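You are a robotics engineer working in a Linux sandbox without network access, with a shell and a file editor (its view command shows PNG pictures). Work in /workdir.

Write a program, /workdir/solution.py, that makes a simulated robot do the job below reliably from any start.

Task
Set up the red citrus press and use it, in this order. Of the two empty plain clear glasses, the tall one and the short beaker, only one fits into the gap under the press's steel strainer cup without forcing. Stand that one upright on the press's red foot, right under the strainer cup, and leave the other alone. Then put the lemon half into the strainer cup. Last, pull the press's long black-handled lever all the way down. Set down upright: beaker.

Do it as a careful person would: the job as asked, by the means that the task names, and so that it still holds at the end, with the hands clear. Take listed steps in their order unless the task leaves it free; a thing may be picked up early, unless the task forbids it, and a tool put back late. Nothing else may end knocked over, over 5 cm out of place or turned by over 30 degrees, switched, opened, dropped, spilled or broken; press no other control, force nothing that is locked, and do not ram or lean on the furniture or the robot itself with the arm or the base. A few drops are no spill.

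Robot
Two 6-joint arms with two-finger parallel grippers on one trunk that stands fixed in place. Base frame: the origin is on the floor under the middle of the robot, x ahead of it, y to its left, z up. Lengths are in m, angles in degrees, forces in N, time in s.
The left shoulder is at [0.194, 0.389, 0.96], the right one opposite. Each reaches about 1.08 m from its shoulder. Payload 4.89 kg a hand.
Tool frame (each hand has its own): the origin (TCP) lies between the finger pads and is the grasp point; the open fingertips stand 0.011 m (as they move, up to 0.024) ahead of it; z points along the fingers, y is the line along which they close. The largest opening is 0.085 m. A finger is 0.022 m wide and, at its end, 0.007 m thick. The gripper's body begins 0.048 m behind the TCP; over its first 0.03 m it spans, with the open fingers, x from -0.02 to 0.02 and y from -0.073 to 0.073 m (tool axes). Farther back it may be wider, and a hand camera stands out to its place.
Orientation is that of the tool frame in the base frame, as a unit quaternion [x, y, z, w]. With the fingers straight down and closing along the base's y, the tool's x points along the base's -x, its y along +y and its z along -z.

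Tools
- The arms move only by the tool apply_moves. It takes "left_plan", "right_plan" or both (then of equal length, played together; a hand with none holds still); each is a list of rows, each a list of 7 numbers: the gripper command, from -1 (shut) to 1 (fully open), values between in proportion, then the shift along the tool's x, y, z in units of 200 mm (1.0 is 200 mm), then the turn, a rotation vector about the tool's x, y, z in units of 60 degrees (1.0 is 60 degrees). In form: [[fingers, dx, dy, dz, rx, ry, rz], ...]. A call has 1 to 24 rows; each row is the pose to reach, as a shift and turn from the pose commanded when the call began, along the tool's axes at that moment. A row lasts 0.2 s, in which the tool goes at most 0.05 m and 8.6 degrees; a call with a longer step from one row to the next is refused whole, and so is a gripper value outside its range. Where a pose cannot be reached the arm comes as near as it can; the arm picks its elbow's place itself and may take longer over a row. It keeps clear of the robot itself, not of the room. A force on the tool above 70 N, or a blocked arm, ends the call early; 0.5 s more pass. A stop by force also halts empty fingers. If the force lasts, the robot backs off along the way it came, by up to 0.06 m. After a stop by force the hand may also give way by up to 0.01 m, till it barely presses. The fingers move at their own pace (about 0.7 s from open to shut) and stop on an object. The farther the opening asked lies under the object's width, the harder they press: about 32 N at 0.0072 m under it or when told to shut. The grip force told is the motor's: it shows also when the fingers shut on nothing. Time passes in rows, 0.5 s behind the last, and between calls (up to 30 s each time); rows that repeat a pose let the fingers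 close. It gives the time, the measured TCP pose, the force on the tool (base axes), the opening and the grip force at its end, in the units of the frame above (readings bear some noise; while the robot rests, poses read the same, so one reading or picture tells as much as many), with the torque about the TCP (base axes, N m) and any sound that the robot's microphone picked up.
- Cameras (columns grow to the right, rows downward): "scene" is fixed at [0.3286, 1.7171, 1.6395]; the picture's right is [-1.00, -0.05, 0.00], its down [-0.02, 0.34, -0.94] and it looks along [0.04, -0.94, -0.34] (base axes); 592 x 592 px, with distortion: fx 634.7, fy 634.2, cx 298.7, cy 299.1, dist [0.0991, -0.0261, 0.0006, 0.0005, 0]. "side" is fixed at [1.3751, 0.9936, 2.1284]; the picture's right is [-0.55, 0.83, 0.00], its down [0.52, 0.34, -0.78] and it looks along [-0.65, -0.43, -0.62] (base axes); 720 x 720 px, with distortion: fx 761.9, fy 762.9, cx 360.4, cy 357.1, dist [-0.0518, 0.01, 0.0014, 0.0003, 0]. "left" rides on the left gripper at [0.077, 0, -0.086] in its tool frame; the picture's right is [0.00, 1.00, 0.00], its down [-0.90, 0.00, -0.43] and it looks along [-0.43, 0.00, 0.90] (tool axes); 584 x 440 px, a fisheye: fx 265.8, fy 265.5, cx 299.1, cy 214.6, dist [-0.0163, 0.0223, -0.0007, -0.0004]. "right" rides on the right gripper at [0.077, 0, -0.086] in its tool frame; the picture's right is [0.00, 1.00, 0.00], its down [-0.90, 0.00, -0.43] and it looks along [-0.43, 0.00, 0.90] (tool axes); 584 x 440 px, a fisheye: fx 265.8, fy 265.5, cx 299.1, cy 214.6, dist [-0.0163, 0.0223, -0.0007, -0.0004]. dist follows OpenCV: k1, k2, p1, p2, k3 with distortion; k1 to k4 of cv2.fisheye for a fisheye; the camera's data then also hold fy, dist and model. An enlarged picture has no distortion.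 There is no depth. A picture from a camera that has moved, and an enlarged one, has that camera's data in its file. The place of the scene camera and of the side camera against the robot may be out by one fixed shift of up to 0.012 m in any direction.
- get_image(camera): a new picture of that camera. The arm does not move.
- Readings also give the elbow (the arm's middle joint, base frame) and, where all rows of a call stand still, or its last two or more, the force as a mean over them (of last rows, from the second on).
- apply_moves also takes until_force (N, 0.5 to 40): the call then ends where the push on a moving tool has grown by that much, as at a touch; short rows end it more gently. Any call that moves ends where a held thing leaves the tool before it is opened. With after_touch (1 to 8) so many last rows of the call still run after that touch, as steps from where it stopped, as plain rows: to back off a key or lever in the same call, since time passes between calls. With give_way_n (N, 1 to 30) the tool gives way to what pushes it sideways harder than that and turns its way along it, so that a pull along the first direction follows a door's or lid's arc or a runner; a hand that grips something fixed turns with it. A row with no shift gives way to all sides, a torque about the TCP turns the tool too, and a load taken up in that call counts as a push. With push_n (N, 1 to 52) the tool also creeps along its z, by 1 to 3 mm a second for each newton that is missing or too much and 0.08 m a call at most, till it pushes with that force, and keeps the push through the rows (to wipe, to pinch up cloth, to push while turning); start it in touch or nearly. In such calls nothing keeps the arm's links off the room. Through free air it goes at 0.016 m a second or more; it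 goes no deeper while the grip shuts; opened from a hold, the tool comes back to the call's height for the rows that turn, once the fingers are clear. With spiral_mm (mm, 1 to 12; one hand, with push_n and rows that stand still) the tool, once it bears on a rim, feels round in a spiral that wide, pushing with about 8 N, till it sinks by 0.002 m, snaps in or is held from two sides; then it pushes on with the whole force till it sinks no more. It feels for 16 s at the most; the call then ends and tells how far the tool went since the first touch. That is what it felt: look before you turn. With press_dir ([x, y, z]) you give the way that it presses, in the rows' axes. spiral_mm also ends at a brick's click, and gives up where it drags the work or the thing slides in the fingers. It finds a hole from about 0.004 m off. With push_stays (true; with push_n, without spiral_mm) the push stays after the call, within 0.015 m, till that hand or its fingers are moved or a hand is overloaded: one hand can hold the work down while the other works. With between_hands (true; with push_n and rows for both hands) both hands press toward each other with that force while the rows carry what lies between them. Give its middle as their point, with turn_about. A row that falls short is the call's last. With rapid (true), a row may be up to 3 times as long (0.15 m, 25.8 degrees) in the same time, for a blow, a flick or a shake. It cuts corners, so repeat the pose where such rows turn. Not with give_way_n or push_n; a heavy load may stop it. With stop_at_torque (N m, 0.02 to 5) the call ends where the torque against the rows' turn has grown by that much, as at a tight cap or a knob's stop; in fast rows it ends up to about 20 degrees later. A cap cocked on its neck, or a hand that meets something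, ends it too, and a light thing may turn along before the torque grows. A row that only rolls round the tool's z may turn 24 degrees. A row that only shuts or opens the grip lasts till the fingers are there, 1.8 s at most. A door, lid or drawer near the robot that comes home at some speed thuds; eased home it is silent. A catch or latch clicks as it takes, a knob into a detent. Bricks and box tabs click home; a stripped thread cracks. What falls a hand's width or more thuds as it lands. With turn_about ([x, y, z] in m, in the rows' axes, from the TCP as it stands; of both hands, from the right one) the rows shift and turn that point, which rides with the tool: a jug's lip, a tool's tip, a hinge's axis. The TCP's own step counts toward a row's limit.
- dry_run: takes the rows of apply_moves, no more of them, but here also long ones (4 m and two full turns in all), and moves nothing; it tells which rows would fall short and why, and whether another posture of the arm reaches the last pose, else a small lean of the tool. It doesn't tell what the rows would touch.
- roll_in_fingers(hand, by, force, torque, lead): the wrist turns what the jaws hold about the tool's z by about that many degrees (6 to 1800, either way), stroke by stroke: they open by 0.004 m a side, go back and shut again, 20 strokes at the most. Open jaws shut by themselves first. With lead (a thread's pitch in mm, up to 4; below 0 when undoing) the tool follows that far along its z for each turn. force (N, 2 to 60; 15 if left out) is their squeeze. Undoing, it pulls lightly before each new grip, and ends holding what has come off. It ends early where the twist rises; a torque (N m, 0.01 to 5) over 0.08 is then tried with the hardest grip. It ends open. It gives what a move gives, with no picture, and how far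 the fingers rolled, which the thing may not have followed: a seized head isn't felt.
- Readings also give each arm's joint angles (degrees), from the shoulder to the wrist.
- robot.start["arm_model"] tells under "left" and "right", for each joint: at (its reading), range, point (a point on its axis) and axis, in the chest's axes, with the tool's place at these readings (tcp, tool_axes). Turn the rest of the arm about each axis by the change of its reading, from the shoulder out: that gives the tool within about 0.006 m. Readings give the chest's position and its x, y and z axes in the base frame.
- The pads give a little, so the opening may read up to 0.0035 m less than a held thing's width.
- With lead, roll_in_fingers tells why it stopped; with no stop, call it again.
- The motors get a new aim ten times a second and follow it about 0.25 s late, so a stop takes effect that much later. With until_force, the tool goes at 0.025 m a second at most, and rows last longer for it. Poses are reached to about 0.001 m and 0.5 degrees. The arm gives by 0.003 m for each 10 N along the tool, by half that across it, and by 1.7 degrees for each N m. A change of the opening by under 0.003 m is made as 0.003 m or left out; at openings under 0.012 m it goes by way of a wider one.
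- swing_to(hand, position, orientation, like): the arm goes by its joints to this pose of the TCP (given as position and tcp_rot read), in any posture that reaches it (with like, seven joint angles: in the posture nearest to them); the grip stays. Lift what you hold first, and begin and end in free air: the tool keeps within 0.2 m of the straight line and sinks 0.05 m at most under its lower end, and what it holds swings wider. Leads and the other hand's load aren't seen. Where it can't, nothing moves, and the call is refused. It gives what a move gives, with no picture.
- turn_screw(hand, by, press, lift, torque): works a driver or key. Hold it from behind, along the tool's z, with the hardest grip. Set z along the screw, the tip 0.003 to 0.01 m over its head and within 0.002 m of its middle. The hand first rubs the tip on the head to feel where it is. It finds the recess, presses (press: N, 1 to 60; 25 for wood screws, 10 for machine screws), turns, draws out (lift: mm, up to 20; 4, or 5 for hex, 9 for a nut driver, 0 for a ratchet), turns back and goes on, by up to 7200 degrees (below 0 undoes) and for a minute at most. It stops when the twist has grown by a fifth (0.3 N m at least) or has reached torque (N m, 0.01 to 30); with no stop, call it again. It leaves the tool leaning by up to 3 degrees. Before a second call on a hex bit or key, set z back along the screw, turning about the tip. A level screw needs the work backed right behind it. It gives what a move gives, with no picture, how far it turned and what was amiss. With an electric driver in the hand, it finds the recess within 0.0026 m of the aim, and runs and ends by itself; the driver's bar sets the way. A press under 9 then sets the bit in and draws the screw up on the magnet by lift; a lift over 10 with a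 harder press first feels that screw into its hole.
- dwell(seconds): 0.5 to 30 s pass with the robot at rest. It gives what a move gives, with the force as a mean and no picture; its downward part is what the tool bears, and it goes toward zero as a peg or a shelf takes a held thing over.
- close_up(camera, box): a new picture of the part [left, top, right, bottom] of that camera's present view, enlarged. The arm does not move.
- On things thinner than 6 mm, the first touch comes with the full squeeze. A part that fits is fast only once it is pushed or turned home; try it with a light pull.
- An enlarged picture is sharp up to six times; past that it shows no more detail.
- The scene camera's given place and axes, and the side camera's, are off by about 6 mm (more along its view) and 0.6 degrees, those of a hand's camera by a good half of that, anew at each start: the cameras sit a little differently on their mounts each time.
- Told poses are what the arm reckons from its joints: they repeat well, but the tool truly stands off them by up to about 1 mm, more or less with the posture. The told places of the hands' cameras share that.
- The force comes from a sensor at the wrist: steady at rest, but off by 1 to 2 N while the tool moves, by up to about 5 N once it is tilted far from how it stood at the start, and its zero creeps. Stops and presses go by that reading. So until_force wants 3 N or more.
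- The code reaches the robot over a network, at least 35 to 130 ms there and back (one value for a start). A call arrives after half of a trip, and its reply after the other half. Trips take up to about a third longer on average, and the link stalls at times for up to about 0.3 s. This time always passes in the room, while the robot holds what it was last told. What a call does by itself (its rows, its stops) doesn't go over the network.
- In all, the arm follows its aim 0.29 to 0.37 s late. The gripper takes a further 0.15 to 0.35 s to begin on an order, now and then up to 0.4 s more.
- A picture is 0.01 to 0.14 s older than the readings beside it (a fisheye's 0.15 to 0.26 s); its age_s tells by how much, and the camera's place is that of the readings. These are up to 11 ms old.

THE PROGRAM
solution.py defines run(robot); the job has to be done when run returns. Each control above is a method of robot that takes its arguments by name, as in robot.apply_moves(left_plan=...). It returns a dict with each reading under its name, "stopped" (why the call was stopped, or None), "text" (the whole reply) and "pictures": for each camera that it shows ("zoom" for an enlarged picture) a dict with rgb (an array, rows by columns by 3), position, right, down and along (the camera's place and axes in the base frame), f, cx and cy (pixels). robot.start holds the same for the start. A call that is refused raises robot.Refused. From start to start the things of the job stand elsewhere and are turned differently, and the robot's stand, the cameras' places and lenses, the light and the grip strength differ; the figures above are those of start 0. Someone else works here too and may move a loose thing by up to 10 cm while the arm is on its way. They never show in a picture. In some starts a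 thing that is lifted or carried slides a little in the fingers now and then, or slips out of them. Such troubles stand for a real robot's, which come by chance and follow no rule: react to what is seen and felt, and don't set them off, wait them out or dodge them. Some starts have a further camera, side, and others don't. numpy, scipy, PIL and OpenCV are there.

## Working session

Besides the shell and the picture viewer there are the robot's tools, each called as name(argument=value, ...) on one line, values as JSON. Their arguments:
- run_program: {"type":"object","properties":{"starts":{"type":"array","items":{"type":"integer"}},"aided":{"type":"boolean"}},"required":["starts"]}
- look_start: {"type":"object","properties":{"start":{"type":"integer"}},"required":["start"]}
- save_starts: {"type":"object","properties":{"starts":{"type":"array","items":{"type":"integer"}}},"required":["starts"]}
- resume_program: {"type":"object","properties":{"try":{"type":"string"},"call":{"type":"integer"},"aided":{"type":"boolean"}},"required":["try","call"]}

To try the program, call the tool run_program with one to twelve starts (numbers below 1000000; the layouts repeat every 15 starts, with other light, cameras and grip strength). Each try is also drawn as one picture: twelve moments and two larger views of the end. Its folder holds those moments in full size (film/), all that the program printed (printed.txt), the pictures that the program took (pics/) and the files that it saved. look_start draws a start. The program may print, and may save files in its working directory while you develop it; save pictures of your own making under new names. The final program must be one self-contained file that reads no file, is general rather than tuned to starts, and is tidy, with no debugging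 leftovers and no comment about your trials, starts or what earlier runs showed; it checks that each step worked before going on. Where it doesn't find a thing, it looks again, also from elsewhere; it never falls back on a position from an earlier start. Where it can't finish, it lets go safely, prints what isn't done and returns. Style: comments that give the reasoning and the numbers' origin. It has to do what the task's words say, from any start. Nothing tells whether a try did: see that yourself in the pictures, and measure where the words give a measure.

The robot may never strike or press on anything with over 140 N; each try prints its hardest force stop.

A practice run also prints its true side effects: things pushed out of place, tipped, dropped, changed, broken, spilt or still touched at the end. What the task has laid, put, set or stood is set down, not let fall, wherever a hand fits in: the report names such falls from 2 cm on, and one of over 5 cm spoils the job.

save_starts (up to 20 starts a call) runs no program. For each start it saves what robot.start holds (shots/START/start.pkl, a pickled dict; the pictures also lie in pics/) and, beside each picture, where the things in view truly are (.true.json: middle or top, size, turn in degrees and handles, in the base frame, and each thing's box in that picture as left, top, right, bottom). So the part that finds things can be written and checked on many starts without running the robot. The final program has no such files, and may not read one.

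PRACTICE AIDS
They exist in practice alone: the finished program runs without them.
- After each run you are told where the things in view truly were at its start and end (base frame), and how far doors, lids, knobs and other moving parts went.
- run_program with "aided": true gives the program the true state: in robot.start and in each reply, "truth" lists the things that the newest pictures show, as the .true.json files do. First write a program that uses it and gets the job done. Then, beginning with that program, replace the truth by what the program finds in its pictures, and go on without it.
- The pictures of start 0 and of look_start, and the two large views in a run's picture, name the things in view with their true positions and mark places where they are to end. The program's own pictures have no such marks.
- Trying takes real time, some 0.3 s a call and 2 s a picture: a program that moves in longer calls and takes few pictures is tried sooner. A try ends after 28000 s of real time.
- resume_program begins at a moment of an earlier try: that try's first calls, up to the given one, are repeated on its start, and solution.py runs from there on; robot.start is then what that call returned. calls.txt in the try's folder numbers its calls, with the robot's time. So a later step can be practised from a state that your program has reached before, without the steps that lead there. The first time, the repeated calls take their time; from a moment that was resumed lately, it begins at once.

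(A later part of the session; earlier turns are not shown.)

```bash
cd /workdir && cat src/40_vision.py src/50_plan.py
```

```text
class View:
    """One picture with the geometry of its camera."""

    def __init__(self, name, picture, mount):
        self.name, self.picture, self.mount = name, picture, mount
        self.rgb = np.asarray(picture["rgb"], np.float32)
        self.f = picture["f"]

    def camera(self, mount=None):
        mount = self.mount if mount is None else mount
        position = np.array(self.picture["position"], float)
        axes = np.array([self.picture[k] for k in ("right", "down", "along")], float).T
        return position + axes @ mount[:3], axes @ Rotation.from_rotvec(mount[3:]).as_matrix()

    def project(self, points, mount=None):
        position, axes = self.camera(mount)
        x, y, z = np.moveaxis((np.asarray(points, float) - position) @ axes, -1, 0)
        r, k = np.hypot(x, y) + 1e-12, self.picture.get("dist")
        if self.picture.get("model") == "fisheye":
            t = np.arctan2(r, z)
            scale = t * np.polyval([*k[::-1], 1], t * t) / r
            a, b, seen = x * scale, y * scale, t < 1.1
        else:
            seen = r < 3 * z if k is None else r < z
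            a, b = x / np.maximum(z, 1e-6), y / np.maximum(z, 1e-6)
            if k is not None:
                r2 = a * a + b * b
                scale = np.polyval([k[4], k[1], k[0], 1], r2)
                a, b = (a * scale + 2 * k[2] * a * b + k[3] * (r2 + 2 * a * a),
                        b * scale + 2 * k[3] * a * b + k[2] * (r2 + 2 * b * b))
        pixels = np.stack([self.picture["cx"] + self.f * a, self.picture["cy"] + self.picture.get("fy", self.f) * b], -1)
        return np.where(seen[..., None], pixels, -1e4)

    def sample(self, image, points):
        """Values of an image at a 2-D array of points; NaN outside the picture."""
        pixels = self.project(points).astype(np.float32)
        return cv2.remap(image, pixels, None, cv2.INTER_LINEAR, borderValue=[np.nan] * 4)

    def scale(self, point):
        """Pixels per metre at a point."""
        position = self.camera()[0]
        across = unit(np.cross(point - position, UP) + 1e-9) * 0.001
        return np.linalg.norm(self.project(point + across) - self.project(point)) / 0.001


def grid(middle, half, step):
    """A level array of points round a middle; rows run along x, columns along y."""
    x, y = (np.arange(-round(h / step), round(h / step) + 1) * step for h in np.broadcast_to(half, 2))
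    return np.asarray(middle, float) + np.stack(np.broadcast_arrays(x[:, None], y[None], 0.0), -1)


def mean_seen(maps):
    """The mean over those of several maps that hold a value, else 0."""
    return np.nansum(maps, 0) / np.maximum(np.isfinite(maps).sum(0), 1)


def peak(score):
    return np.unravel_index(np.argmax(score), score.shape)


def contrast(image, inside, around):
    """At every place, the mean over a shape less the mean over its surround."""
    kernel = inside / inside.sum() - around / around.sum()
    return cv2.filter2D(image.astype(np.float32), -1, kernel.astype(np.float32), borderType=cv2.BORDER_REPLICATE)


def match_rectangle(image, step, low, high, yaws, bonus=0.0):
    """Score, index and yaw of the best place for a rectangle that is brighter than its surround."""
    patch = grid([0, 0, 0], np.hypot(*np.maximum(np.abs(low), np.abs(high))) + 0.03, step)
    shape, best = box((*low, -1), (*high, 1)), []
    for yaw in yaws:
        outside = shape(patch @ turn(UP, yaw))
        score = bonus + contrast(image, outside < 0, (outside > 0) & (outside < 0.025))
        best.append((score.max(), peak(score), yaw))
    return max(best)


def redness(view):
    r, g, b = np.moveaxis(cv2.GaussianBlur(view.rgb, (0, 0), 0.8), -1, 0)
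    return (r - np.maximum(g, b) - 0.7 * np.abs(g - b)) / (r + 15)


def find_press(views, near=None):
    if near is None:
        step, yaws = 0.008, np.radians(np.arange(0, 360, 5))
        places = grid([0.7, 0, 0], (0.6, 1.1), step)
    else:
        step, yaws = 0.003, near.yaw + np.radians(np.arange(-40, 41, 2))
        places = grid(near.to_base(PIVOT * [1, 1, 0]), 0.3, step)
    red = [np.clip((redness(view) - 0.15) / 0.22, 0, 1) for view in views]

    def red_at(z):
        return mean_seen([view.sample(image, places + z * UP) for view, image in zip(views, red)])
    column = np.mean([red_at(z) for z in np.arange(0.94, 1.13, 0.03)], 0)
    score, index, yaw = match_rectangle(red_at(FOOT_Z), step, FOOT_LOW - PIVOT[:2], FOOT_HIGH - PIVOT[:2], yaws, column / 2)
    x, y, _ = places[index] - turn(UP, yaw) @ PIVOT
    return Frame(x, y, yaw), score


def find_grid(view, press):
    """The middle of the strainer's grid, whose white rings lie 0.007 m apart, or None."""
    step = 0.0005
    places = press.to_base(grid([0, 0, GRID_Z], 0.065, step))
    patch = view.sample(view.rgb.mean(2), places)
    r = np.linalg.norm(grid([0, 0, 0], 0.037, step), axis=-1)
    rings = np.cos(2 * np.pi * (r - 0.004) / 0.007) * ((r > 0.009) & (r < 0.037))
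    match = cv2.matchTemplate(np.nan_to_num(patch, nan=128), rings.astype(np.float32), cv2.TM_CCOEFF_NORMED)
    index = tuple(np.array(peak(match)) + len(rings) // 2)
    return places[index], match.max()


def find_screw(view, press, screw):
    """A screw head near its expected place: a spot that differs from the paint around it, or None."""
    step = 0.0005
    places = press.to_base(grid(screw, 0.02, step))
    patch = view.sample(view.rgb, places)
    if np.isnan(patch).any():
        return None, 0
    r = np.linalg.norm(grid([0, 0, 0], 0.009, step), axis=-1)
    odd = np.linalg.norm(patch - cv2.medianBlur(patch.astype(np.uint8), 41), axis=-1)
    score = contrast(np.minimum(odd / 60, 1), r < 0.0045, (r > 0.0055) & (r < 0.009))
    return places[peak(score)], score.max()


def fit_press(sightings, press):
    """Press pose and camera mount error that best explain (view, point on the press, point as found)."""
    pixels = [view.project(found) for view, _, found in sightings]
    scales = [view.scale(found) for view, _, found in sightings]

    def misfit(x):
        frame = Frame(*x[:3])
        seen = [(view.project(frame.to_base(point), x[3:]) - pixel) / scale / 0.0007
                for (view, point, _), pixel, scale in zip(sightings, pixels, scales)]
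        return np.concatenate([*seen, x[3:6] / 0.003, x[6:] / 0.005])
    fit = least_squares(misfit, [*press.pose, *np.zeros(6)], loss="soft_l1", x_scale=0.01)
    return Frame(*fit.x[:3]), fit.x[3:], np.linalg.norm(fit.fun[:-6].reshape(-1, 2), axis=1) * 0.0007


def thin_lines(view, sigma):
    """For each of 12 directions, how clearly a thin line (not a mere edge) runs through each pixel."""
    image = cv2.GaussianBlur(np.log(view.rgb.mean(2) + 20), (0, 0), sigma)
    x, y = (cv2.Sobel(image, -1, *order) * sigma / 8 for order in ((1, 0), (0, 1)))
    xx, xy, yy = (cv2.Sobel(image, -1, *order) * sigma ** 2 / 4 for order in ((2, 0), (1, 1), (0, 2)))
    maps = []
    for angle in np.arange(12) * np.pi / 12:
        c, s = float(np.cos(angle)), float(np.sin(angle))
        across, along = xx * s * s - 2 * xy * c * s + yy * c * c, xx * c * c + 2 * xy * c * s + yy * s * s
        line = np.maximum(np.abs(across) - np.abs(along) - EDGE * np.abs(y * c - x * s), 0)
        maps.append(cv2.GaussianBlur(cv2.dilate(line / (line + RIM_FLOOR), np.ones((DIL, DIL))), (0, 0), SM * sigma))
    return np.array(maps)


def rim_scores(view, middles, radius, blur):
    """How much of a thin level ring shows round each middle of a 2-D array, from 0 to 1."""
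    lines = np.pad(thin_lines(view, max(blur * view.scale(middles.mean((0, 1))), MINS)), ((0, 0), (1, 1), (1, 1)))
    ring = [view.project(middles + radius * level(angle)) for angle in range(0, 360, 9)]
    total = 0
    for k, here in enumerate(ring):
        tangent = ring[k - 1] - ring[(k + 1) % len(ring)]
        direction = np.round(np.arctan2(tangent[..., 1], tangent[..., 0]) * 12 / np.pi).astype(int) % 12
        column, row = np.moveaxis(np.clip(np.round(here + 1), 0, np.array(lines.shape[:0:-1]) - 1).astype(int), -1, 0)
        total = total + lines[direction, row, column] - PERP * lines[direction - 6, row, column]
    return total / len(ring)


RIM_FLOOR, EDGE, DIL, SM, MINS, PERP = 0.015, 1.5, 3, 0.5, 0.8, 1.0


def in_sight(view, press, point):
    """Whether no part of the press stands between the camera and a point on it."""
    eye = press.from_base(view.camera()[0])
    line = point + np.arange(0.02, 0.3, 0.004)[:, None] * unit(eye - point)
    return min(FIXTURES[name](line).min() for name in ("column", "bracket", "strainer", "syrup")) > 0.015


def find_board(views, places, step):
    """The pale cutting board as a frame at its middle, and a score from 0 to 1."""
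    bright = mean_seen([view.sample(view.rgb[..., :2].mean(2), places + BOARD_Z * UP) for view in views])
    counter, top = np.percentile(bright[bright > 0], [50, 97])
    score, index, yaw = match_rectangle(np.clip((bright - counter) / (top - counter + 1), 0, 1), step,
                                        -BOARD_SIZE / 2, BOARD_SIZE / 2, np.radians(np.arange(0, 180, 3)))
    return Frame(*places[index][:2], yaw), score


def lemon_scores(view, places):
    """How much yellower the lemon's outline is inside than outside, for each place of its cut face."""
    r, g, b = np.moveaxis(cv2.GaussianBlur(view.rgb, (0, 0), 1.0), -1, 0)
    yellow = (2 * np.minimum(r, g) - r - b) / (r + 15)
    skin = np.array([RADIUS[LEMON] * np.cos(rise) * level(heading) + DOME * np.sin(rise) * UP
                     for rise in np.radians(range(0, 90, 10)) for heading in range(0, 360, 10)])
    outline = skin[cv2.convexHull(view.project(places.mean((0, 1)) + skin).astype(np.float32), returnPoints=False)[:, 0]]
    middle, total = outline.mean(0), 0
    for point in outline:
        inside, outside = (view.sample(yellow, places + middle + k * (point - middle)) for k in (0.93, 1.08))
        total = total + np.nan_to_num(np.tanh((inside - outside) / 0.15))
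    return total / len(outline)
DOME=0.033


def press_marks(view, press):
    found, score = find_grid(view, press)
    marks = [(view, GRID_Z * UP, found)] if score > 0.15 else []
    if marks:
        press = Frame(*found[:2], press.yaw)
    for screw in SCREWS:
        if in_sight(view, press, screw):
            found, score = find_screw(view, press, screw)
            if score > 0.3:
                marks.append((view, screw, found))
    return marks


def possible(view, press, name, places):
    """Where a thing could stand and be seen: on the counter, not inside or behind the press and the bar tools."""
    places, eye = press.from_base(places), press.from_base(view.camera()[0])
    if places[..., 2].min() > SPOUT_Z:
        return np.hypot(places[..., 0], places[..., 1]) < CUP_RADIUS
    solid = union([shape for part, shape in FIXTURES.items() if part not in ("counter", "foot")])
    top = places + HEIGHT[name] * UP
    roomy = np.minimum(solid(places + 0.01 * UP), solid(top - 0.01 * UP)) > 0.015
    unhidden = np.minimum.reduce([solid(top + far * unit(eye - top)) for far in np.arange(0.02, 0.2, 0.02)]) > 0
    return roomy & unhidden & (FIXTURES["counter"](places - 0.1 * UP) < 0)


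CAMERA, CAMERA_TILT = np.array([0.077, 0.0, -0.086]), 25.5
LEAST, AMPLE = 0.004, 0.010
ABOVE_Z = 1.11
BEAKER_DIP, STAGING_DIPS, LEMON_DIPS = 32, (55, 75), (70, 55, 43)
OPEN_FOR = {BEAKER: MAX_OPENING, LEMON: 0.08}

Way = namedtuple("Way", "cost heading poses")
Plan = namedtuple("Plan", "pick carry put")


def viewpoint(target, heading, elevation, distance):
    rot = tool_rot(heading, elevation + CAMERA_TILT - 9)
    return target - distance * tool_rot(heading, elevation)[:, 2] - rot @ CAMERA, rot


def moved(pose, shift):
    return pose[0] + shift, pose[1]


def with_top(poses):
    return [moved(poses[0], max(ABOVE_Z - poses[0][0][2], 0.01) * UP)] + poses


def beaker_ways(place, heading, dip):
    ahead = level(heading)
    grasp = (place + (0.048 if dip == BEAKER_DIP else 0.06) * UP - 0.004 * ahead, tool_rot(heading, dip))
    for cost, back, up, hover_dip, near_up in ((0, 0.015, 0.123, 70, 0.03), (0.002, 0.015, 0.123, 55, 0.03),
                                               (0.008, 0.11, 0.155, 70, 0.006)):
        hover = (place + up * UP - (back + 0.004) * ahead, tool_rot(heading, hover_dip))
        yield Way(cost, heading, with_top([hover, moved(grasp, near_up * UP - 0.85 * back * ahead), grasp]))


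def lemon_ways(place, heading, dip):
    rot = tool_rot(heading, dip)
    grasp = (place + (0.0005 - rot[2] @ [0.011, 0, 0.0215]) * UP, rot)
    yield Way(0, heading, with_top([moved(grasp, 0.055 * UP - 0.015 * level(heading)), moved(grasp, 0.035 * UP), grasp]))


def carries(name, pick, put, press):
    start, end, ahead = pick.poses[-1], put.poses[-1], level(put.heading)
    if name == BEAKER:
        for lift in (0.02, 0.04):
            for run_up in (0.12, 0.09):
                yield [moved(start, lift * UP), moved(end, max(0.02, lift - 0.012) * UP - run_up * ahead),
                       moved(end, 0.014 * UP - 0.04 * ahead), moved(end, 0.008 * UP)]
        yield [moved(start, 0.008 * UP), moved(end, 0.008 * UP)]
        return
    lifted, over = moved(start, 0.028 * UP), moved(end, 0.032 * UP)
    for side in (90, 120, 60, 150):
        beside = moved(over, 0.12 * level(np.degrees(press.yaw) + side))
        low = (beside[0] * [1, 1, 0] + lifted[0][2] * UP + (beside[0] - over[0]) / 4, end[1])
        yield [lifted, low, beside, over]
    yield [lifted, (lifted[0] * [1, 1, 0] + over[0][2] * UP, start[1]), over]


def held_spheres(name, place, grasp):
    rings = [(RADIUS[name] - 0.008) * level(angle) + z * UP for angle in range(0, 360, 30)
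             for z in np.linspace(0.008, HEIGHT[name] - 0.008, 3)]
    return np.column_stack([(place + np.array(rings) - grasp[0]) @ grasp[1], np.full(len(rings), 0.008)])


def plan_move(arm, room, press, name, source, target, dip, banned):
    holding = 2 * RADIUS[name]
    leaving = MAX_OPENING if name == BEAKER else holding + 0.004

    def usable(end, place, opening):
        # Inside the strainer cup the fingertips have 0.004 m to spare by design; the rest is checked.
        spare = (0.02 if place[2] > SPOUT_Z else 0.0) * UP
        for heading in range(-180, 180, 10):
            rated = [(min(arm.clearance([*way.poses[:-1], moved(way.poses[-1], spare)], room, opening), AMPLE), way)
                     for way in (beaker_ways if name == BEAKER else lemon_ways)(place, heading, dip)]
            rated = [(free, way) for free, way in rated if free >= LEAST]
            if rated and (end, heading) not in banned:
                yield max(rated, key=lambda option: option[0] - option[1].cost)

    def rating(pair):
        (pick_free, pick), (put_free, put) = pair
        return pick_free + put_free - pick.cost - 2e-5 * abs((pick.heading - put.heading + 180) % 360 - 180)

    picks = list(usable("pick", source, OPEN_FOR[name]))
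    pairs = itertools.product(picks, usable("put", target, leaving) if picks else [])
    best, most = None, LEAST
    for (pick_free, pick), (put_free, put) in sorted(pairs, key=rating, reverse=True)[:80]:
        ceiling = min(pick_free, put_free, 0.0075)
        held = held_spheres(name, source, pick.poses[-1])
        for carry in carries(name, pick, put, press):
            if ceiling > most:
                free = min(arm.clearance(carry, room, holding, held), ceiling)
                if free > most:
                    best, most = Plan(pick, carry, put), free
    return best


def lever_grasp(press, style, angle, back=0.0):
    swing, lean, flip = style
    along, ahead = lever_axes(angle)
    side = np.cos(np.radians(swing)) * np.array([1.0, 0, 0]) + np.sin(np.radians(swing)) * ahead
    z = np.cos(np.radians(lean)) * side - np.sin(np.radians(lean)) * along
    y = flip * np.cross(along, side)
    return press.to_base(PIVOT + LEVER_GRASP * along - back * z), press.rot @ np.stack([np.cross(y, z), y, z], 1)


def lever_arc(press, style, first, last):
    return [lever_grasp(press, style, angle) for angle in np.linspace(first, last, int(abs(last - first) / 2.5) + 2)[1:]]


def lever_path(press, style):
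    return [lever_grasp(press, style, LEVER_UP, 0.1), lever_grasp(press, style, LEVER_UP)] + \
        lever_arc(press, style, LEVER_UP, -4)


LEVER_GRASP = 0.285
```

```bash
cd /workdir && cat src/60_job.py
```

```text
LEAST_SCORE = {BEAKER: 0.42, TALL_GLASS: 0.42, LEMON: 0.55}
SURVEYS = ((0, 65, 0.55), (-40, 70, 0.5), (-80, 60, 0.5), (25, 60, 0.5))
TOLERANCE = {BEAKER: 0.008, LEMON: 0.014}


def corners(middle, half, height):
    return middle + np.array(list(itertools.product((-half, half), (-half, half), (0, height))))


class Job:
    def __init__(self, robot):
        self.robot = robot
        self.arms = [Arm(robot, hand) for hand in ("left", "right")]
        self.mount = np.zeros(6)
        self.press = self.board = None
        self.places = {}
        self.strength = 0.0
        self.surveys = itertools.cycle(SURVEYS)

    def note(self, *words):
        pass

    def other(self, arm):
        return self.arms[arm is self.arms[0]]

    def things(self, without=None):
        shapes = [self.press.holds(union(list(FIXTURES.values())))]
        shapes += [post(*place[:2], RADIUS[name] + 0.006, place[2], place[2] + HEIGHT[name] + 0.003)
                   for name, place in self.places.items() if name != without]
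        if self.board:
            board = self.board.holds(box((*-BOARD_SIZE / 2 - 0.006, 0), (*BOARD_SIZE / 2 + 0.006, BOARD_Z)))
            shapes.append(board)
        return union(shapes)

    def room(self, arm, without=None):
        other = self.other(arm)
        return union([self.things(without), self.press.holds(lever(LEVER_UP)), other.as_obstacle(other.pose)])

    def airspace(self, arm):
        return union([self.room(arm), self.press.holds(CLUTTER)])

    def on_surface(self, places):
        flat = places * [1, 1, 0] + 0.905 * UP
        z = np.where(FIXTURES["foot"](self.press.from_base(flat)) < 0.005, FOOT_Z, COUNTER_Z)
        if self.board:
            z = np.where(BOARD(self.board.from_base(flat)) < 0.012, BOARD_Z, z)
        return places * [1, 1, 0] + z[..., None] * UP

    def picture(self, camera):
        self.robot.dwell(seconds=0.5)
        return self.view(camera, self.robot.get_image(camera=camera)["pictures"][camera])

    def view(self, camera, picture):
        return View(camera, picture, self.mount if camera == self.arm.hand else np.zeros(6))

    def zoom(self, view, points):
        pixels, size = view.project(points), view.rgb.shape[1::-1]
        pixels = np.clip(pixels[pixels[:, 0] > -1e3], 0, np.array(size) - 1)
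        if len(pixels) == 0 or np.ptp(pixels, axis=0).min() < 16:
            return None
        reply = self.robot.close_up(camera=view.name, box=[int(v) for v in (*pixels.min(0), *pixels.max(0))])
        return self.view(view.name, reply["pictures"]["zoom"])

    def look(self, target, heading, elevation, distance, margin=0.02):
        changes = sorted(itertools.product((0, 15, -15, 30, -30, 50, -50), (0, 10, -10, -20), (1, 1.2, 0.85, 1.45)),
                         key=lambda c: abs(c[0]) / 20 + abs(c[1]) / 10 + abs(c[2] - 1) * 6)
        poses = [viewpoint(self.press.to_base(target), np.degrees(self.press.yaw) + heading + a, elevation + b, distance * c)
                 for a, b, c in changes]
        room = self.airspace(self.arm)
        free = self.arm.slack(*map(np.array, zip(*poses)), room, joined=False)
        for k in np.flatnonzero(free > margin)[:5]:
            if self.arm.travel(poses[k], room):
                return self.picture(self.arm.hand)
        return None

    def find_press(self):
        views = [self.view(camera, picture) for camera, picture in self.robot.start["pictures"].items()]
        for swivel in (45, -90, 45):
            press, _ = find_press(views)
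            zooms = [self.zoom(view, corners(press.origin + COUNTER_Z * UP, 0.17, 0.25)) for view in views]
            press, score = find_press([zoom for zoom in zooms if zoom] or views)
            self.note("coarse", press.pose, score)
            if score > 0.5:
                self.press = press
                self.arm = min(self.arms, key=lambda arm: np.linalg.norm(arm.kin.point[0] - press.to_base([0, 0.25, 1])))
                return
            for arm in self.arms:
                arm.follow([(arm.pos + 0.05 * UP, turn(UP, np.radians(swivel)) @ arm.rot)], until_force=10)
            views = [self.picture(view.name) for view in views]
        raise GiveUp("the press is nowhere to be seen")

    def measure_press(self):
        zooms = []
        for sight in (((0.1, 0.2, 0.95), 0, 65, 0.55, 0.05), ((0, 0, 0.99), 0, 50, 0.28), ((0, 0, 0.99), -90, 50, 0.3),
                      ((0, 0, 0.99), -45, 60, 0.35), ((0, 0, 0.99), -120, 40, 0.35), ((0, 0, 0.99), 20, 65, 0.4)):
            view = self.look(*sight)
            if not view:
                continue
            if not zooms:
                self.press, score = find_press([view], self.press)
                self.note("medium", self.press.pose, score)
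            zoom = self.zoom(view, self.press.to_base([*corners([0, -0.025, FOOT_Z], 0.115, 0), *corners([0, 0, GRID_Z], 0.06, 0)]))
            zooms += [zoom] if zoom else []
            for _ in range(2):
                sightings = [sighting for zoom in zooms for sighting in press_marks(zoom, self.press)]
                if len(sightings) >= 3:
                    self.press, self.mount[:], misfit = fit_press(sightings, self.press)
            good = [point[2] for (_, point, _), miss in zip(sightings, misfit) if miss < 0.002] if len(sightings) >= 3 else []
            self.note("fine", self.press.pose, self.mount * 1000, len(sightings), len(good), good and np.sort(misfit)[-3:] * 1000)
            if len(zooms) >= 3 and len(good) >= 9 and good.count(GRID_Z) >= 2:
                return
        raise GiveUp("the press could not be measured")

    def zoom_on(self, view, places, height):
        edge = places[[0, 0, -1, -1], [0, -1, 0, -1]]
        edge = edge + 0.045 * unit(edge - edge.mean(0))
        return self.zoom(view, np.concatenate([edge, edge + height * UP]))

    def scores(self, view, name, places):
        if not view:
            return np.zeros(places.shape[:2])
        scores = lemon_scores(view, places) if name == LEMON else \
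            rim_scores(view, places + HEIGHT[name] * UP, RADIUS[name] - 0.001, 0.0007)
        return scores * possible(view, self.press, name, places)

    def spot(self, view, name, near, reach):
        right = view.camera()[1][:, 0]
        places = near + grid([0, 0, 0], reach, 0.001) @ turn(UP, np.arctan2(right[1], right[0])).T
        in_cup = near[2] > SPOUT_Z
        if not in_cup:
            places = self.on_surface(places)
        scores = self.scores(self.zoom_on(view, places, HEIGHT[name]), name, places)
        self.note("spot", name, places[peak(scores)], scores.max())
        return places[peak(scores)] if scores.max() > (0.3 if in_cup else LEAST_SCORE[name]) else None

    def seek_lemon(self, view, tiles):
        if self.board:
            halves = [self.board.to_base(grid([u, 0, BOARD_Z], 0.07, 0.002)) for u in (-0.055, 0.055)]
            tiles = tiles + [(places, self.zoom_on(view, places, HEIGHT[LEMON])) for places in halves]
        hints = []
        for places, zoom in tiles:
            scores = self.scores(zoom, LEMON, places)
            if scores.max() > 0.2:
                hints.append((scores.max(), places[peak(scores)]))
        for score, hint in sorted(hints, key=lambda hint: -hint[0])[:4]:
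            self.note("hint", hint, score)
            place = self.spot(view, LEMON, hint, 0.025)
            if place is not None:
                self.places[LEMON] = place
                return

    def survey(self):
        self.places = {name: place for name, place in self.places.items() if self.arrived(name)}
        rims = {name: [] for name in (BEAKER, TALL_GLASS) if name not in self.places}
        area = self.press.to_base(grid([0.17, 0.15, COUNTER_Z], (0.27, 0.38), 0.002))
        tiles = [np.s_[a:a + 136, b:b + 127] for a in (0, 135) for b in (0, 127, 254)]
        for sight in itertools.islice(self.surveys, len(SURVEYS)):
            view = self.look((0.1, 0.22, 0.95), *sight)
            if not view:
                continue
            board, score = find_board([view], grid(self.press.to_base([0.15, 0.25, 0]), 0.45, 0.004), 0.004)
            self.note("board", self.press.from_base(board.origin), np.degrees(board.yaw - self.press.yaw), score)
            if score > 0.5:
                self.board = board
            places = self.on_surface(area)
            zooms = [self.zoom_on(view, area[tile], HEIGHT[TALL_GLASS]) for tile in tiles]
            for name, maps in rims.items():
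                scores = np.zeros(area.shape[:2])
                for tile, zoom in zip(tiles, zooms):
                    scores[tile] = self.scores(zoom, name, places[tile])
                maps.append(cv2.GaussianBlur(cv2.dilate(scores, np.ones((3, 3))), (0, 0), 0.7))
                agreed = np.sort(maps, axis=0)[-2] if len(maps) > 1 else 0 * scores
                self.note("rim", name, places[peak(agreed)], agreed.max(), "other",
                          (agreed * (np.linalg.norm(places - places[peak(agreed)], axis=-1) > 0.02)).max(), "single", scores.max())
                if agreed.max() > LEAST_SCORE[name]:
                    self.places[name] = places[peak(agreed)]
            if LEMON not in self.places:
                self.seek_lemon(view, [(places[tile], zoom) for tile, zoom in zip(tiles, zooms)])
            if self.board and len(self.places) == 3:
                return

    def target(self, name):
        return self.press.to_base([0, 0, FOOT_Z if name == BEAKER else GRID_Z])

    def check(self, name):
        target = self.target(name)
        self.places.pop(name, None)
        for heading in (-70, -100, -30):
            view = self.look(self.press.from_base(target) + HEIGHT[name] * 0.7 * UP, heading, 32 if name == BEAKER else 55, 0.24)
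            place = view and self.spot(view, name, target, 0.04 if name == BEAKER else 0.02)
            if place is not None:
                self.places[name] = place
                return self.arrived(name)
        return False

    def arrived(self, name):
        return name in self.places and np.linalg.norm(self.places[name] - self.target(name)) < TOLERANCE.get(name, 0)

    def plan(self, name, banned):
        room, source, target = self.room(self.arm, without=name), self.places[name], self.target(name)

        def attempt(start, end, dips):
            plans = (plan_move(self.arm, room, self.press, name, start, end, dip, banned) for dip in dips)
            return next(filter(None, plans), None)

        plan = attempt(source, target, LEMON_DIPS if name == LEMON else [BEAKER_DIP])
        if plan:
            return plan, target
        if name == BEAKER:
            for u, v in ((0.02, 0.15), (0.08, 0.16), (-0.05, 0.15), (0.14, 0.2), (0.02, 0.22)):
                stage = self.press.to_base([u, v, COUNTER_Z])
                plan = attempt(stage, target, [BEAKER_DIP]) and attempt(source, stage, [BEAKER_DIP, *STAGING_DIPS])
                if plan:
                    return plan, stage
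        return None, None

    def must(self, stopped):
        if stopped:
            raise GiveUp(f"the arm was stopped: {stopped}")

    def take(self, name):
        arm = self.arm
        if name == BEAKER:
            arm.grip(0.056)
            self.strength = arm.squeeze
            return arm.opening > 0.06
        arm.grip(0 if self.strength < 32 else 0.046)
        self.note("lemon grip", self.strength, arm.asked, arm.opening, arm.squeeze)
        return self.holding()

    def set_down(self, name, way):
        arm = self.arm
        arm.follow([moved(arm.aim, (way.poses[-1][0][2] - 0.008 - arm.aim[0][2]) * UP)], speed=0.012, until_force=3)
        arm.grip(MAX_OPENING if name == BEAKER else 0.062)
        self.withdraw(way)

    def withdraw(self, way):
        arm = self.arm
        stopped = arm.follow(way.poses[-2:-1], speed=0.07)
        self.must(stopped != SHORT and stopped or arm.follow(way.poses[-3::-1], speed=0.12))

    def escape(self, name):
        arm, room = self.arm, self.room(self.arm, without=name)
        arm.grip(OPEN_FOR[name] if arm.pos[2] < SPOUT_Z else 0.062)
        backs = [moved(arm.aim, 0.004 * UP - back * unit(arm.rot[:, 2] * [1, 1, 0])) for back in (0.015, 0.06, 0.12)]
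        paths = [[back, moved(back, max(ABOVE_Z - back[0][2], 0.04) * UP)] for back in backs]
        self.must(arm.follow(max(paths, key=lambda path: min(arm.clearance(path, room), AMPLE)), speed=0.06))

    def holding(self):
        return self.arm.squeeze > 4 and self.arm.opening > 0.035

    def carry(self, name, plan):
        arm, passed = self.arm, []
        for pose in plan.carry:
            stopped = arm.follow([pose], speed=0.04 if not passed else 0.07 if name == BEAKER else 0.12)
            if stopped:
                break
            passed.append(pose)
            if name == LEMON and arm.squeeze < 15:
                arm.grip(min(arm.asked, arm.opening - 0.0055))
        else:
            self.set_down(name, plan.put)
            return True
        self.robot.dwell(seconds=1)
        arm.follow([arm.aim])
        self.note("carry stopped", stopped, arm.opening, arm.squeeze)
        if self.holding() and not arm.follow(passed[::-1] or [arm.aim], speed=0.06):
            self.set_down(name, plan.pick)
            return False
        self.escape(name)
        return True

    def move(self, name, plan, target):
        arm, source = self.arm, self.places[name]
        top, hover, near, grasp = plan.pick.poses
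        if not (arm.travel(top, self.airspace(arm), OPEN_FOR[name])
                and arm.reaches([hover, near, grasp, *plan.carry, *plan.put.poses[::-1]])):
            self.note("banned")
            return False
        del self.places[name]
        stopped = arm.follow([hover], speed=0.1)
        seen = None if stopped else self.spot(self.picture(arm.hand), name, source, 0.03)
        if seen is None or np.linalg.norm(seen - source) > 0.005:
            self.note("moved", seen)
            if seen is not None:
                self.places[name] = seen
            self.must(arm.follow([top]))
            return True
        near, grasp, lifted = (moved(pose, seen - source) for pose in (near, grasp, plan.carry[0]))
        if arm.follow([near, grasp], speed=0.06, until_force=8) or not self.take(name):
            self.note("missed")
            arm.grip(OPEN_FOR[name])
            self.withdraw(plan.pick)
            return False
        workable = self.carry(name, plan._replace(carry=[lifted, *plan.carry[1:]]))
        if np.allclose(target, self.target(name)):
            self.check(name)
        return workable

    def bring(self, name):
        banned, trouble, searches = set(), "it was lost or moved again and again", 0
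        for _ in range(10):
            if name not in self.places:
                self.survey()
            if self.arrived(name):
                return
            if name not in self.places:
                trouble, searches = "it is nowhere to be seen", searches + 1
                self.check(name)
                if searches == 3:
                    break
                continue
            plan, target = self.plan(name, banned)
            if not plan:
                trouble = "there is no clear way to move it"
                del self.places[name]
                banned.clear()
                continue
            self.note("plan", name, plan.pick.heading, plan.put.heading, len(plan.carry), target)
            if not self.move(name, plan, target):
                banned |= {("pick", plan.pick.heading), ("put", plan.put.heading)}
        if not self.arrived(name):
            raise GiveUp(f"the {name} is not in its place: {trouble}")

    def make_way(self, arm, path):
        other = self.other(arm)
        turned = other.joints(other.home) + np.radians([[angle, 0, 0, 0, 0, 0] for angle in (0, 25, -25, 50, -50, 75, -75)])
        for pose in [other.aim, *zip(*other.kin.forward(turned)[2:])]:
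            if arm.clearance(path, other.as_obstacle(pose)) >= min(0.04, arm.clearance(path, self.things())):
                if pose is other.aim or (other.clearance([pose], self.airspace(other)) > 0.03
                                         and other.travel(pose, self.airspace(other))):
                    return True
        return False

    def plan_lever(self):
        options, things = [], self.things()
        for arm in self.arms:
            for style in itertools.product((0, 15, -15, 30, -30, 180, 160, 200), (0, 20, 35, 50, 60), (1, -1)):
                path = lever_path(self.press, style)
                free = arm.clearance(path, things)
                if free > 0.008 and arm.clearance(path[:2], self.press.holds(lever(LEVER_UP))) > LEAST:
                    options.append((min(free, 0.025) - 0.012 * abs(np.sin(np.radians(style[0]))) - 5e-5 * style[1], arm, style))
        return [option[1:] for option in sorted(options, key=lambda option: -option[0])]

    def pull_lever(self):
        for arm, style in self.plan_lever()[:6]:
            path = lever_path(self.press, style)
            self.note("lever", arm.hand, style)
            if not (self.make_way(arm, path) and arm.travel(path[0], self.airspace(arm))
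                    and arm.reaches(path[1::2])):
                continue
            done = not arm.follow(path[1:2], speed=0.06, until_force=8) and self.work_lever(arm, style)
            arm.grip(MAX_OPENING)
            self.must(arm.follow(path[:1], speed=0.1))
            if done:
                return
        raise GiveUp("the lever could not be pulled all the way down")

    def lever_angle(self, arm):
        _, v, z = self.press.from_base(arm.pos) - PIVOT
        return np.degrees(np.arctan2(z, v))

    def work_lever(self, arm, style):
        arm.grip(0)
        if abs(arm.opening - 2 * HANDLE_RADIUS) > 0.006:
            return False
        stopped = arm.follow(lever_arc(self.press, style, LEVER_UP, 12), speed=0.08) or \
            arm.follow(lever_arc(self.press, style, 12, 7), speed=0.02) or \
            arm.follow(lever_arc(self.press, style, 7, 4), speed=0.004)
        idle, push = arm.force[2], 0.0
        for angle in (1, 0, *np.arange(-0.5, -4.1, -0.35)):
            if stopped or push > 40:
                break
            stopped = arm.follow([lever_grasp(self.press, style, angle)], speed=0.015)
            push = arm.force[2] - idle
        done = not stopped and push > 30 and self.lever_angle(arm) < 2 and arm.opening > 0.02
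        self.note("pressed", push, self.lever_angle(arm), done)
        if done:
            self.robot.dwell(seconds=3)
        low = max(self.lever_angle(arm), 6)
        self.must(arm.follow([lever_grasp(self.press, style, low)], speed=0.02))
        self.must(arm.follow(lever_arc(self.press, style, low, 92), speed=0.08))
        self.must(arm.follow(lever_arc(self.press, style, 92, LEVER_UP - 0.5), speed=0.02))
        return done


def run(robot, job=None):
    job = job or Job(robot)
    steps = ["stand the beaker under the strainer", "put the lemon half into the strainer", "pull the lever down"]
    try:
        job.find_press()
        job.measure_press()
        job.bring(BEAKER)
        steps.pop(0)
        job.places.pop(LEMON, None)
        job.bring(LEMON)
        steps.pop(0)
        if not job.check(BEAKER):
            steps.insert(0, "stand the beaker under the strainer again")
            job.bring(BEAKER)
            steps.pop(0)
        job.pull_lever()
    except (GiveUp, robot.Refused) as reason:
        print(f"Not done: {'; '.join(steps)} ({reason}).")
    else:
        print("Done.")
```

```bash
cd /workdir && cat spy.py ds.py t8.py; tail -25 runs/021_start5/log.txt; echo ------; tail -22 runs/021_start7/log.txt
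```

```text
import json, sys, numpy as np
class Spy:
    """Development wrapper: logs every call with the truth to log.json / log.txt."""
    def __init__(s,robot):
        s.r=robot; s.start=robot.start; s.Refused=robot.Refused; s.n=0; s.log=[]; s.th={t['name']:t for t in robot.start.get('truth',[])}; s.tag=''
        s.out=open('log.txt','w',buffering=1); s.read={}
    def say(s,*a): print(*a,file=s.out)
    def __getattr__(s,name):
        def f(**kw):
            try: r=getattr(s.r,name)(**kw)
            except s.Refused as e: s.say('REFUSED',name,e); raise
            s.n+=1
            for t in r.get('truth',[]): s.th[t['name']]=t
            s.read={**s.read,**{k:v for k,v in r.items() if k.startswith(('left_','right_','clock'))}}
            fr=sys._getframe(1); names=[]
            while fr and fr.f_code.co_name!='run': names.append(fr.f_code.co_name); fr=fr.f_back
            tag='/'.join(n for n in names[::-1] if not n.startswith('<'))
            s.log.append(dict(n=s.n,call=name,tag=s.tag or tag,cam=kw.get('camera'),truth={k:dict(v) for k,v in s.th.items()},read=s.read,stopped=r['stopped']))
            json.dump(s.log,open('log.json','w'))
            if name=='apply_moves':
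                h='left' if 'left_plan' in kw else 'right'
                heard=[l for l in r['text'].split('\n') if 'heard' in l]
                s.say(s.n,r['clock'],tag,h[0],r[h+'_position'],'F',r[h+'_force'],'o',r[h+'_opening'],r[h+'_grip_force'],(r['stopped'] or '')[:130],heard or '',
                      *[(n[:5],*s.th[n]['centre'],s.th[n].get('tilt')) for n in('juice beaker','lemon half') if n in s.th],s.th.get('press lever',{}).get('now',''))
            return r
        return f
import json, glob, os, numpy as np, dev
def index(d):
    log=json.load(open(d+'/log.json'))
    recs=[r for r in log if r['call'] in('get_image','close_up')]
    fs=[f for f in sorted(glob.glob(d+'/pics/*.png')) if not os.path.basename(f).startswith('000')]
    out=[dict(file=f'{d}/pics/000_{c}.png',tag='start',cam=c,zoom=False,truth=log[0]['truth'],read=log[0]['read'],n=0) for c in('scene','side','left','right') if os.path.exists(f'{d}/pics/000_{c}.png')]
    assert len(fs)==len(recs),(d,len(fs),len(recs))
    for f,r in zip(fs,recs): out.append(dict(file=f,tag=r['tag'],cam=r['cam'],zoom=r['call']=='close_up',truth=r['truth'],read=r['read'],n=r['n']))
    return out
class Lazy(dict):
    def __missing__(s,k): s[k]=index(dirs(k)[-1] if k>14 else [d for d in dirs(k) if '/007_' in d or '/008_' in d][-1]); return s[k]
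def dirs(s): return sorted(d for d in glob.glob(f'/workdir/runs/*_start{s}') if os.path.exists(d+'/log.json'))
IDX=Lazy(); OLD=[0,1,2,4,5,6,7,8,9,10,11,12,13,14]
def get(s,tag,cam='left',zoom=None):
    return [e for e in IDX[s] if e['tag']==tag and e['cam']==cam and (zoom is None or e['zoom']==zoom)]
def pic(e): return dev.load(e['file'])
def press(s):
    t=IDX[s][0]['truth']["press's strainer"]; return np.array([t['top'][0],t['top'][1],np.radians(t['yaw'])])
import pickle, time, sys
from lib import *
LAY=pickle.load(open('lay.pkl','rb'))
class R:
    def __init__(s,k): s.start=pickle.load(open(f'shots/{k}/start.pkl','rb'))
def job(s):
    l=LAY[s]; j=Job(R(s)); j.press=Frame(*l['press']); j.board=Frame(*l['board']); j.places={BEAKER:l['beaker'],LEMON:l['lemon'],TALL_GLASS:l['tall']}; return j
def desc(j,name):
    t=time.time()
    try: p,tg=j.plan(name,set())
    except GiveUp: return 'FAIL'
    y=np.degrees(j.press.yaw); room=j.room(j.arm,name)
    c=[j.arm.clearance(p.pick.poses,room,OPEN_FOR[name]),j.arm.clearance(p.carry,room,2*RADIUS[name],held_spheres(name,j.places[name],p.pick.poses[-1]))]
    return f"{'' if np.allclose(tg,j.target(name)) else 'STAGE'} c{p.pick.cost*1e3:.0f} dip{np.degrees(np.arcsin(-p.pick.poses[-1][1][2,2])):.0f} {p.pick.heading-y:.0f}>{p.put.heading-y:.0f} {c[0]*1e3:.0f}/{c[1]*1e3:.0f} n{len(p.carry)} {time.time()-t:.1f}s"
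if __name__=='__main__':
  for s in range(15):
    j=job(s); a=desc(j,BEAKER); j.places[BEAKER]=j.target(BEAKER); b=desc(j,LEMON); j.places[LEMON]=j.target(LEMON)
    print(s,a,'|',b,'|',[(a.hand[0],st) for a,st in j.plan_lever()[:4]],flush=True)
   # spot beaker [ 0.6986 -0.0398  0.912 ] 0.599
   # lever right (15, 0, 1)
103 119.3 pull_lever/make_way/travel/follow l [0.5317, 0.4869, 1.2299] F [0.4, 0.4, -0.8] o 0.085 0.0   ('juice', 0.699, -0.04, 0.955, 0) ('lemon', 0.701, -0.038, 1.093, 0) 100.0
104 123.4 pull_lever/travel/follow r [0.6019, -0.2039, 1.4117] F [-0.6, -4.0, 0.0] o 0.085 0.1   ('juice', 0.699, -0.04, 0.955, 0) ('lemon', 0.701, -0.038, 1.093, 0) 100.0
106 128.3 pull_lever/follow r [0.6989, -0.179, 1.4159] F [-0.5, -4.0, 0.9] o 0.085 0.1   ('juice', 0.699, -0.04, 0.955, 0) ('lemon', 0.701, -0.038, 1.093, 0) 100.0
107 130.8 pull_lever/work_lever/grip/follow r [0.699, -0.1793, 1.4158] F [-1.0, -4.1, 0.8] o 0.0265 25.6   ('juice', 0.699, -0.04, 0.955, 0) ('lemon', 0.701, -0.038, 1.093, 0) 99.9
108 136.3 pull_lever/work_lever/follow r [0.6991, 0.0837, 1.3238] F [-1.2, -5.1, -0.2] o 0.0265 25.7   ('juice', 0.699, -0.04, 0.955, 0) ('lemon', 0.701, -0.038, 1.093, 0) 41.4
109 139.4 pull_lever/work_lever/follow r [0.699, 0.1488, 1.1952] F [-2.0, -4.5, 2.4] o 0.0265 25.8   ('juice', 0.699, -0.04, 0.955, 0) ('lemon', 0.701, -0.038, 1.093, 0) 12.0
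110 142.0 pull_lever/work_lever/follow r [0.6993, 0.1532, 1.1704] F [-2.3, -5.8, 1.6] o 0.0265 26.0   ('juice', 0.699, -0.04, 0.955, 0) ('lemon', 0.701, -0.038, 1.093, 0) 7.0
111 146.7 pull_lever/work_lever/follow r [0.6993, 0.1544, 1.1556] F [-0.2, -2.7, 1.5] o 0.0265 25.6  ['heard: thud'] ('juice', 0.699, -0.04, 0.955, 0) ('lemon', 0.701, -0.038, 1.093, 0) 4.0
112 148.4 pull_lever/work_lever/follow r [0.6992, 0.155, 1.1438] F [-1.8, -4.6, 6.9] o 0.0265 25.8   ('juice', 0.699, -0.04, 0.955, 0) ('lemon', 0.701, -0.038, 1.092, 0) 1.7
113 149.5 pull_lever/work_lever/follow r [0.6992, 0.1551, 1.1417] F [-0.1, -3.5, 13.3] o 0.0265 25.9   ('juice', 0.699, -0.04, 0.955, 0) ('lemon', 0.701, -0.038, 1.092, 0) 1.2
114 150.4 pull_lever/work_lever/follow r [0.6993, 0.155, 1.1407] F [2.8, 0.5, 16.4] o 0.0265 25.8   ('juice', 0.699, -0.04, 0.955, 0) ('lemon', 0.701, -0.038, 1.092, 0) 1.0
115 151.3 pull_lever/work_lever/follow r [0.6993, 0.155, 1.1403] F [3.2, 0.4, 17.6] o 0.0269 25.5   ('juice', 0.699, -0.04, 0.955, 0) ('lemon', 0.701, -0.038, 1.092, 0) 0.9
116 152.2 pull_lever/work_lever/follow r [0.6994, 0.1549, 1.1395] F [3.4, 0.7, 21.2] o 0.0269 25.5   ('juice', 0.699, -0.04, 0.955, 0) ('lemon', 0.701, -0.038, 1.092, 0) 0.8
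117 153.1 pull_lever/work_lever/follow r [0.6994, 0.1549, 1.139] F [2.8, 0.6, 24.4] o 0.0269 25.1   ('juice', 0.699, -0.04, 0.955, 0) ('lemon', 0.701, -0.038, 1.092, 0) 0.7
118 154.0 pull_lever/work_lever/follow r [0.6993, 0.155, 1.1386] F [4.0, 1.6, 26.0] o 0.0269 25.5   ('juice', 0.699, -0.04, 0.955, 0) ('lemon', 0.701, -0.038, 1.092, 0) 0.6
119 154.9 pull_lever/work_lever/follow r [0.6993, 0.155, 1.1382] F [5.0, 2.3, 28.6] o 0.0269 25.9   ('juice', 0.699, -0.04, 0.955, 0) ('lemon', 0.701, -0.038, 1.091, 0) 0.5
120 155.9 pull_lever/work_lever/follow r [0.6993, 0.1549, 1.1366] F [5.4, 2.9, 29.7] o 0.0269 25.6   ('juice', 0.699, -0.04, 0.955, 0) ('lemon', 0.701, -0.038, 1.091, 0) 0.3
121 156.8 pull_lever/work_lever/follow r [0.6993, 0.1549, 1.1359] F [5.2, 2.4, 30.2] o 0.0269 25.8   ('juice', 0.699, -0.04, 0.955, 0) ('lemon', 0.701, -0.038, 1.091, 0) 0.1
122 157.7 pull_lever/work_lever/follow r [0.6993, 0.1548, 1.1355] F [5.3, 3.1, 33.9] o 0.0269 25.9   ('juice', 0.699, -0.04, 0.955, 0) ('lemon', 0.701, -0.038, 1.091, 0) -0.0
123 158.7 pull_lever/work_lever/follow r [0.6994, 0.1547, 1.1355] F [7.8, 3.4, 36.3] o 0.0269 26.1   ('juice', 0.699, -0.04, 0.955, 0) ('lemon', 0.701, -0.038, 1.091, 0) -0.0
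124 159.7 pull_lever/work_lever/follow r [0.6994, 0.1547, 1.1355] F [8.6, 3.8, 39.7] o 0.0269 26.2   ('juice', 0.699, -0.04, 0.955, 0) ('lemon', 0.701, -0.038, 1.091, 0) -0.0
   # pressed 38.2 0.101 False
125 162.0 pull_lever/work_lever/follow r [0.6994, 0.1551, 1.1455] F [-3.2, -4.6, 3.3] o 0.0269 25.5   ('juice', 0.699, -0.04, 0.955, 0) ('lemon', 0.701, -0.038, 1.092, 0) 2.0
------
144 157.1 bring/move/travel/follow l [0.32, 0.7789, 1.1397] F [0.0, 0.3, -1.2] o 0.0804 0.2   ('juice', 0.522, 0.395, 0.955, 0) ('lemon', 0.286, 0.803, 0.94, 0) 100.0
145 158.6 bring/move/travel/follow l [0.2827, 0.8159, 1.111] F [0.4, 0.8, -0.7] o 0.0804 0.0   ('juice', 0.522, 0.395, 0.955, 0) ('lemon', 0.286, 0.803, 0.94, 0) 100.0
147 160.6 bring/move/follow l [0.2827, 0.8156, 1.003] F [-0.6, 0.7, -0.5] o 0.0804 0.1   ('juice', 0.522, 0.395, 0.955, 0) ('lemon', 0.286, 0.803, 0.94, 0) 100.0
   # spot lemon half [0.2851 0.8029 0.922 ] 0.828
151 165.1 bring/move/follow l [0.2848, 0.803, 0.9479] F [0.0, 1.7, -1.1] o 0.0804 0.0   ('juice', 0.522, 0.395, 0.955, 0) ('lemon', 0.286, 0.803, 0.94, 0) 100.0
152 167.2 bring/move/take/grip/follow l [0.2849, 0.803, 0.9477] F [-0.3, 0.8, -0.9] o 0.052 20.3   ('juice', 0.522, 0.395, 0.955, 0) ('lemon', 0.285, 0.803, 0.94, 1) 100.0
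   # lemon grip 20.7 0.0 0.052 20.3
153 168.7 bring/move/carry/follow l [0.2848, 0.8029, 0.9752] F [-0.1, 0.8, -2.1] o 0.052 20.7   ('juice', 0.522, 0.395, 0.955, 0) ('lemon', 0.285, 0.803, 0.968, 1) 100.0
154 172.2 bring/move/carry/follow l [0.4163, 0.5015, 0.9746] F [0.4, 1.1, -1.9] o 0.052 20.6   ('juice', 0.522, 0.395, 0.955, 0) ('lemon', 0.416, 0.501, 0.967, 1) 100.0
155 174.3 bring/move/carry/follow l [0.4375, 0.4803, 1.1317] F [0.3, 1.4, -1.8] o 0.052 20.0   ('juice', 0.522, 0.395, 0.955, 0) ('lemon', 0.438, 0.48, 1.124, 1) 100.0
156 176.2 bring/move/carry/follow l [0.5231, 0.3957, 1.1316] F [0.1, 0.9, -1.7] o 0.052 20.1   ('juice', 0.522, 0.395, 0.955, 0) ('lemon', 0.523, 0.396, 1.124, 1) 100.0
157 179.9 bring/move/carry/set_down/follow l [0.5233, 0.3961, 1.1009] F [0.3, 1.3, -0.2] o 0.052 20.4 stopped in row 15 (left hand): the force on the tool changed by as much as was asked; the commanded pose now lies on the row's lin  ('juice', 0.522, 0.395, 0.955, 0) ('lemon', 0.523, 0.396, 1.093, 1) 100.0
158 181.2 bring/move/carry/set_down/grip/follow l [0.5233, 0.3961, 1.1009] F [0.3, 1.4, -0.8] o 0.0621 0.1   ('juice', 0.522, 0.395, 0.955, 0) ('lemon', 0.523, 0.396, 1.093, 0) 100.0
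159 182.5 bring/move/carry/set_down/withdraw/follow l [0.5223, 0.396, 1.1341] F [0.5, 1.2, -1.6] o 0.0621 0.1   ('juice', 0.522, 0.395, 0.955, 0) ('lemon', 0.523, 0.396, 1.093, 0) 100.0
160 183.8 bring/move/carry/set_down/withdraw/follow l [0.5196, 0.4111, 1.1642] F [0.0, 1.5, -1.5] o 0.0621 0.0   ('juice', 0.522, 0.395, 0.955, 0) ('lemon', 0.523, 0.396, 1.093, 0) 100.0
161 186.1 bring/move/check/look/travel/follow l [0.4874, 0.4117, 1.2395] F [0.5, 0.9, -0.8] o 0.0852 0.0   ('juice', 0.522, 0.395, 0.955, 0) ('lemon', 0.523, 0.396, 1.093, 0) 100.0
   # spot lemon half [0.5226 0.3959 1.075 ] 0.522
165 189.2 check/look/travel/follow l [0.4605, 0.4242, 1.0991] F [0.1, 0.2, -1.3] o 0.0852 0.1   ('juice', 0.522, 0.395, 0.955, 0) ('lemon', 0.523, 0.396, 1.093, 0) 100.0
   # spot beaker [0.5222 0.395  0.912 ] 0.576
   # lever right (0, 0, 1)
   # lever right (15, 0, 1)
   # lever right (30, 0, 1)
```

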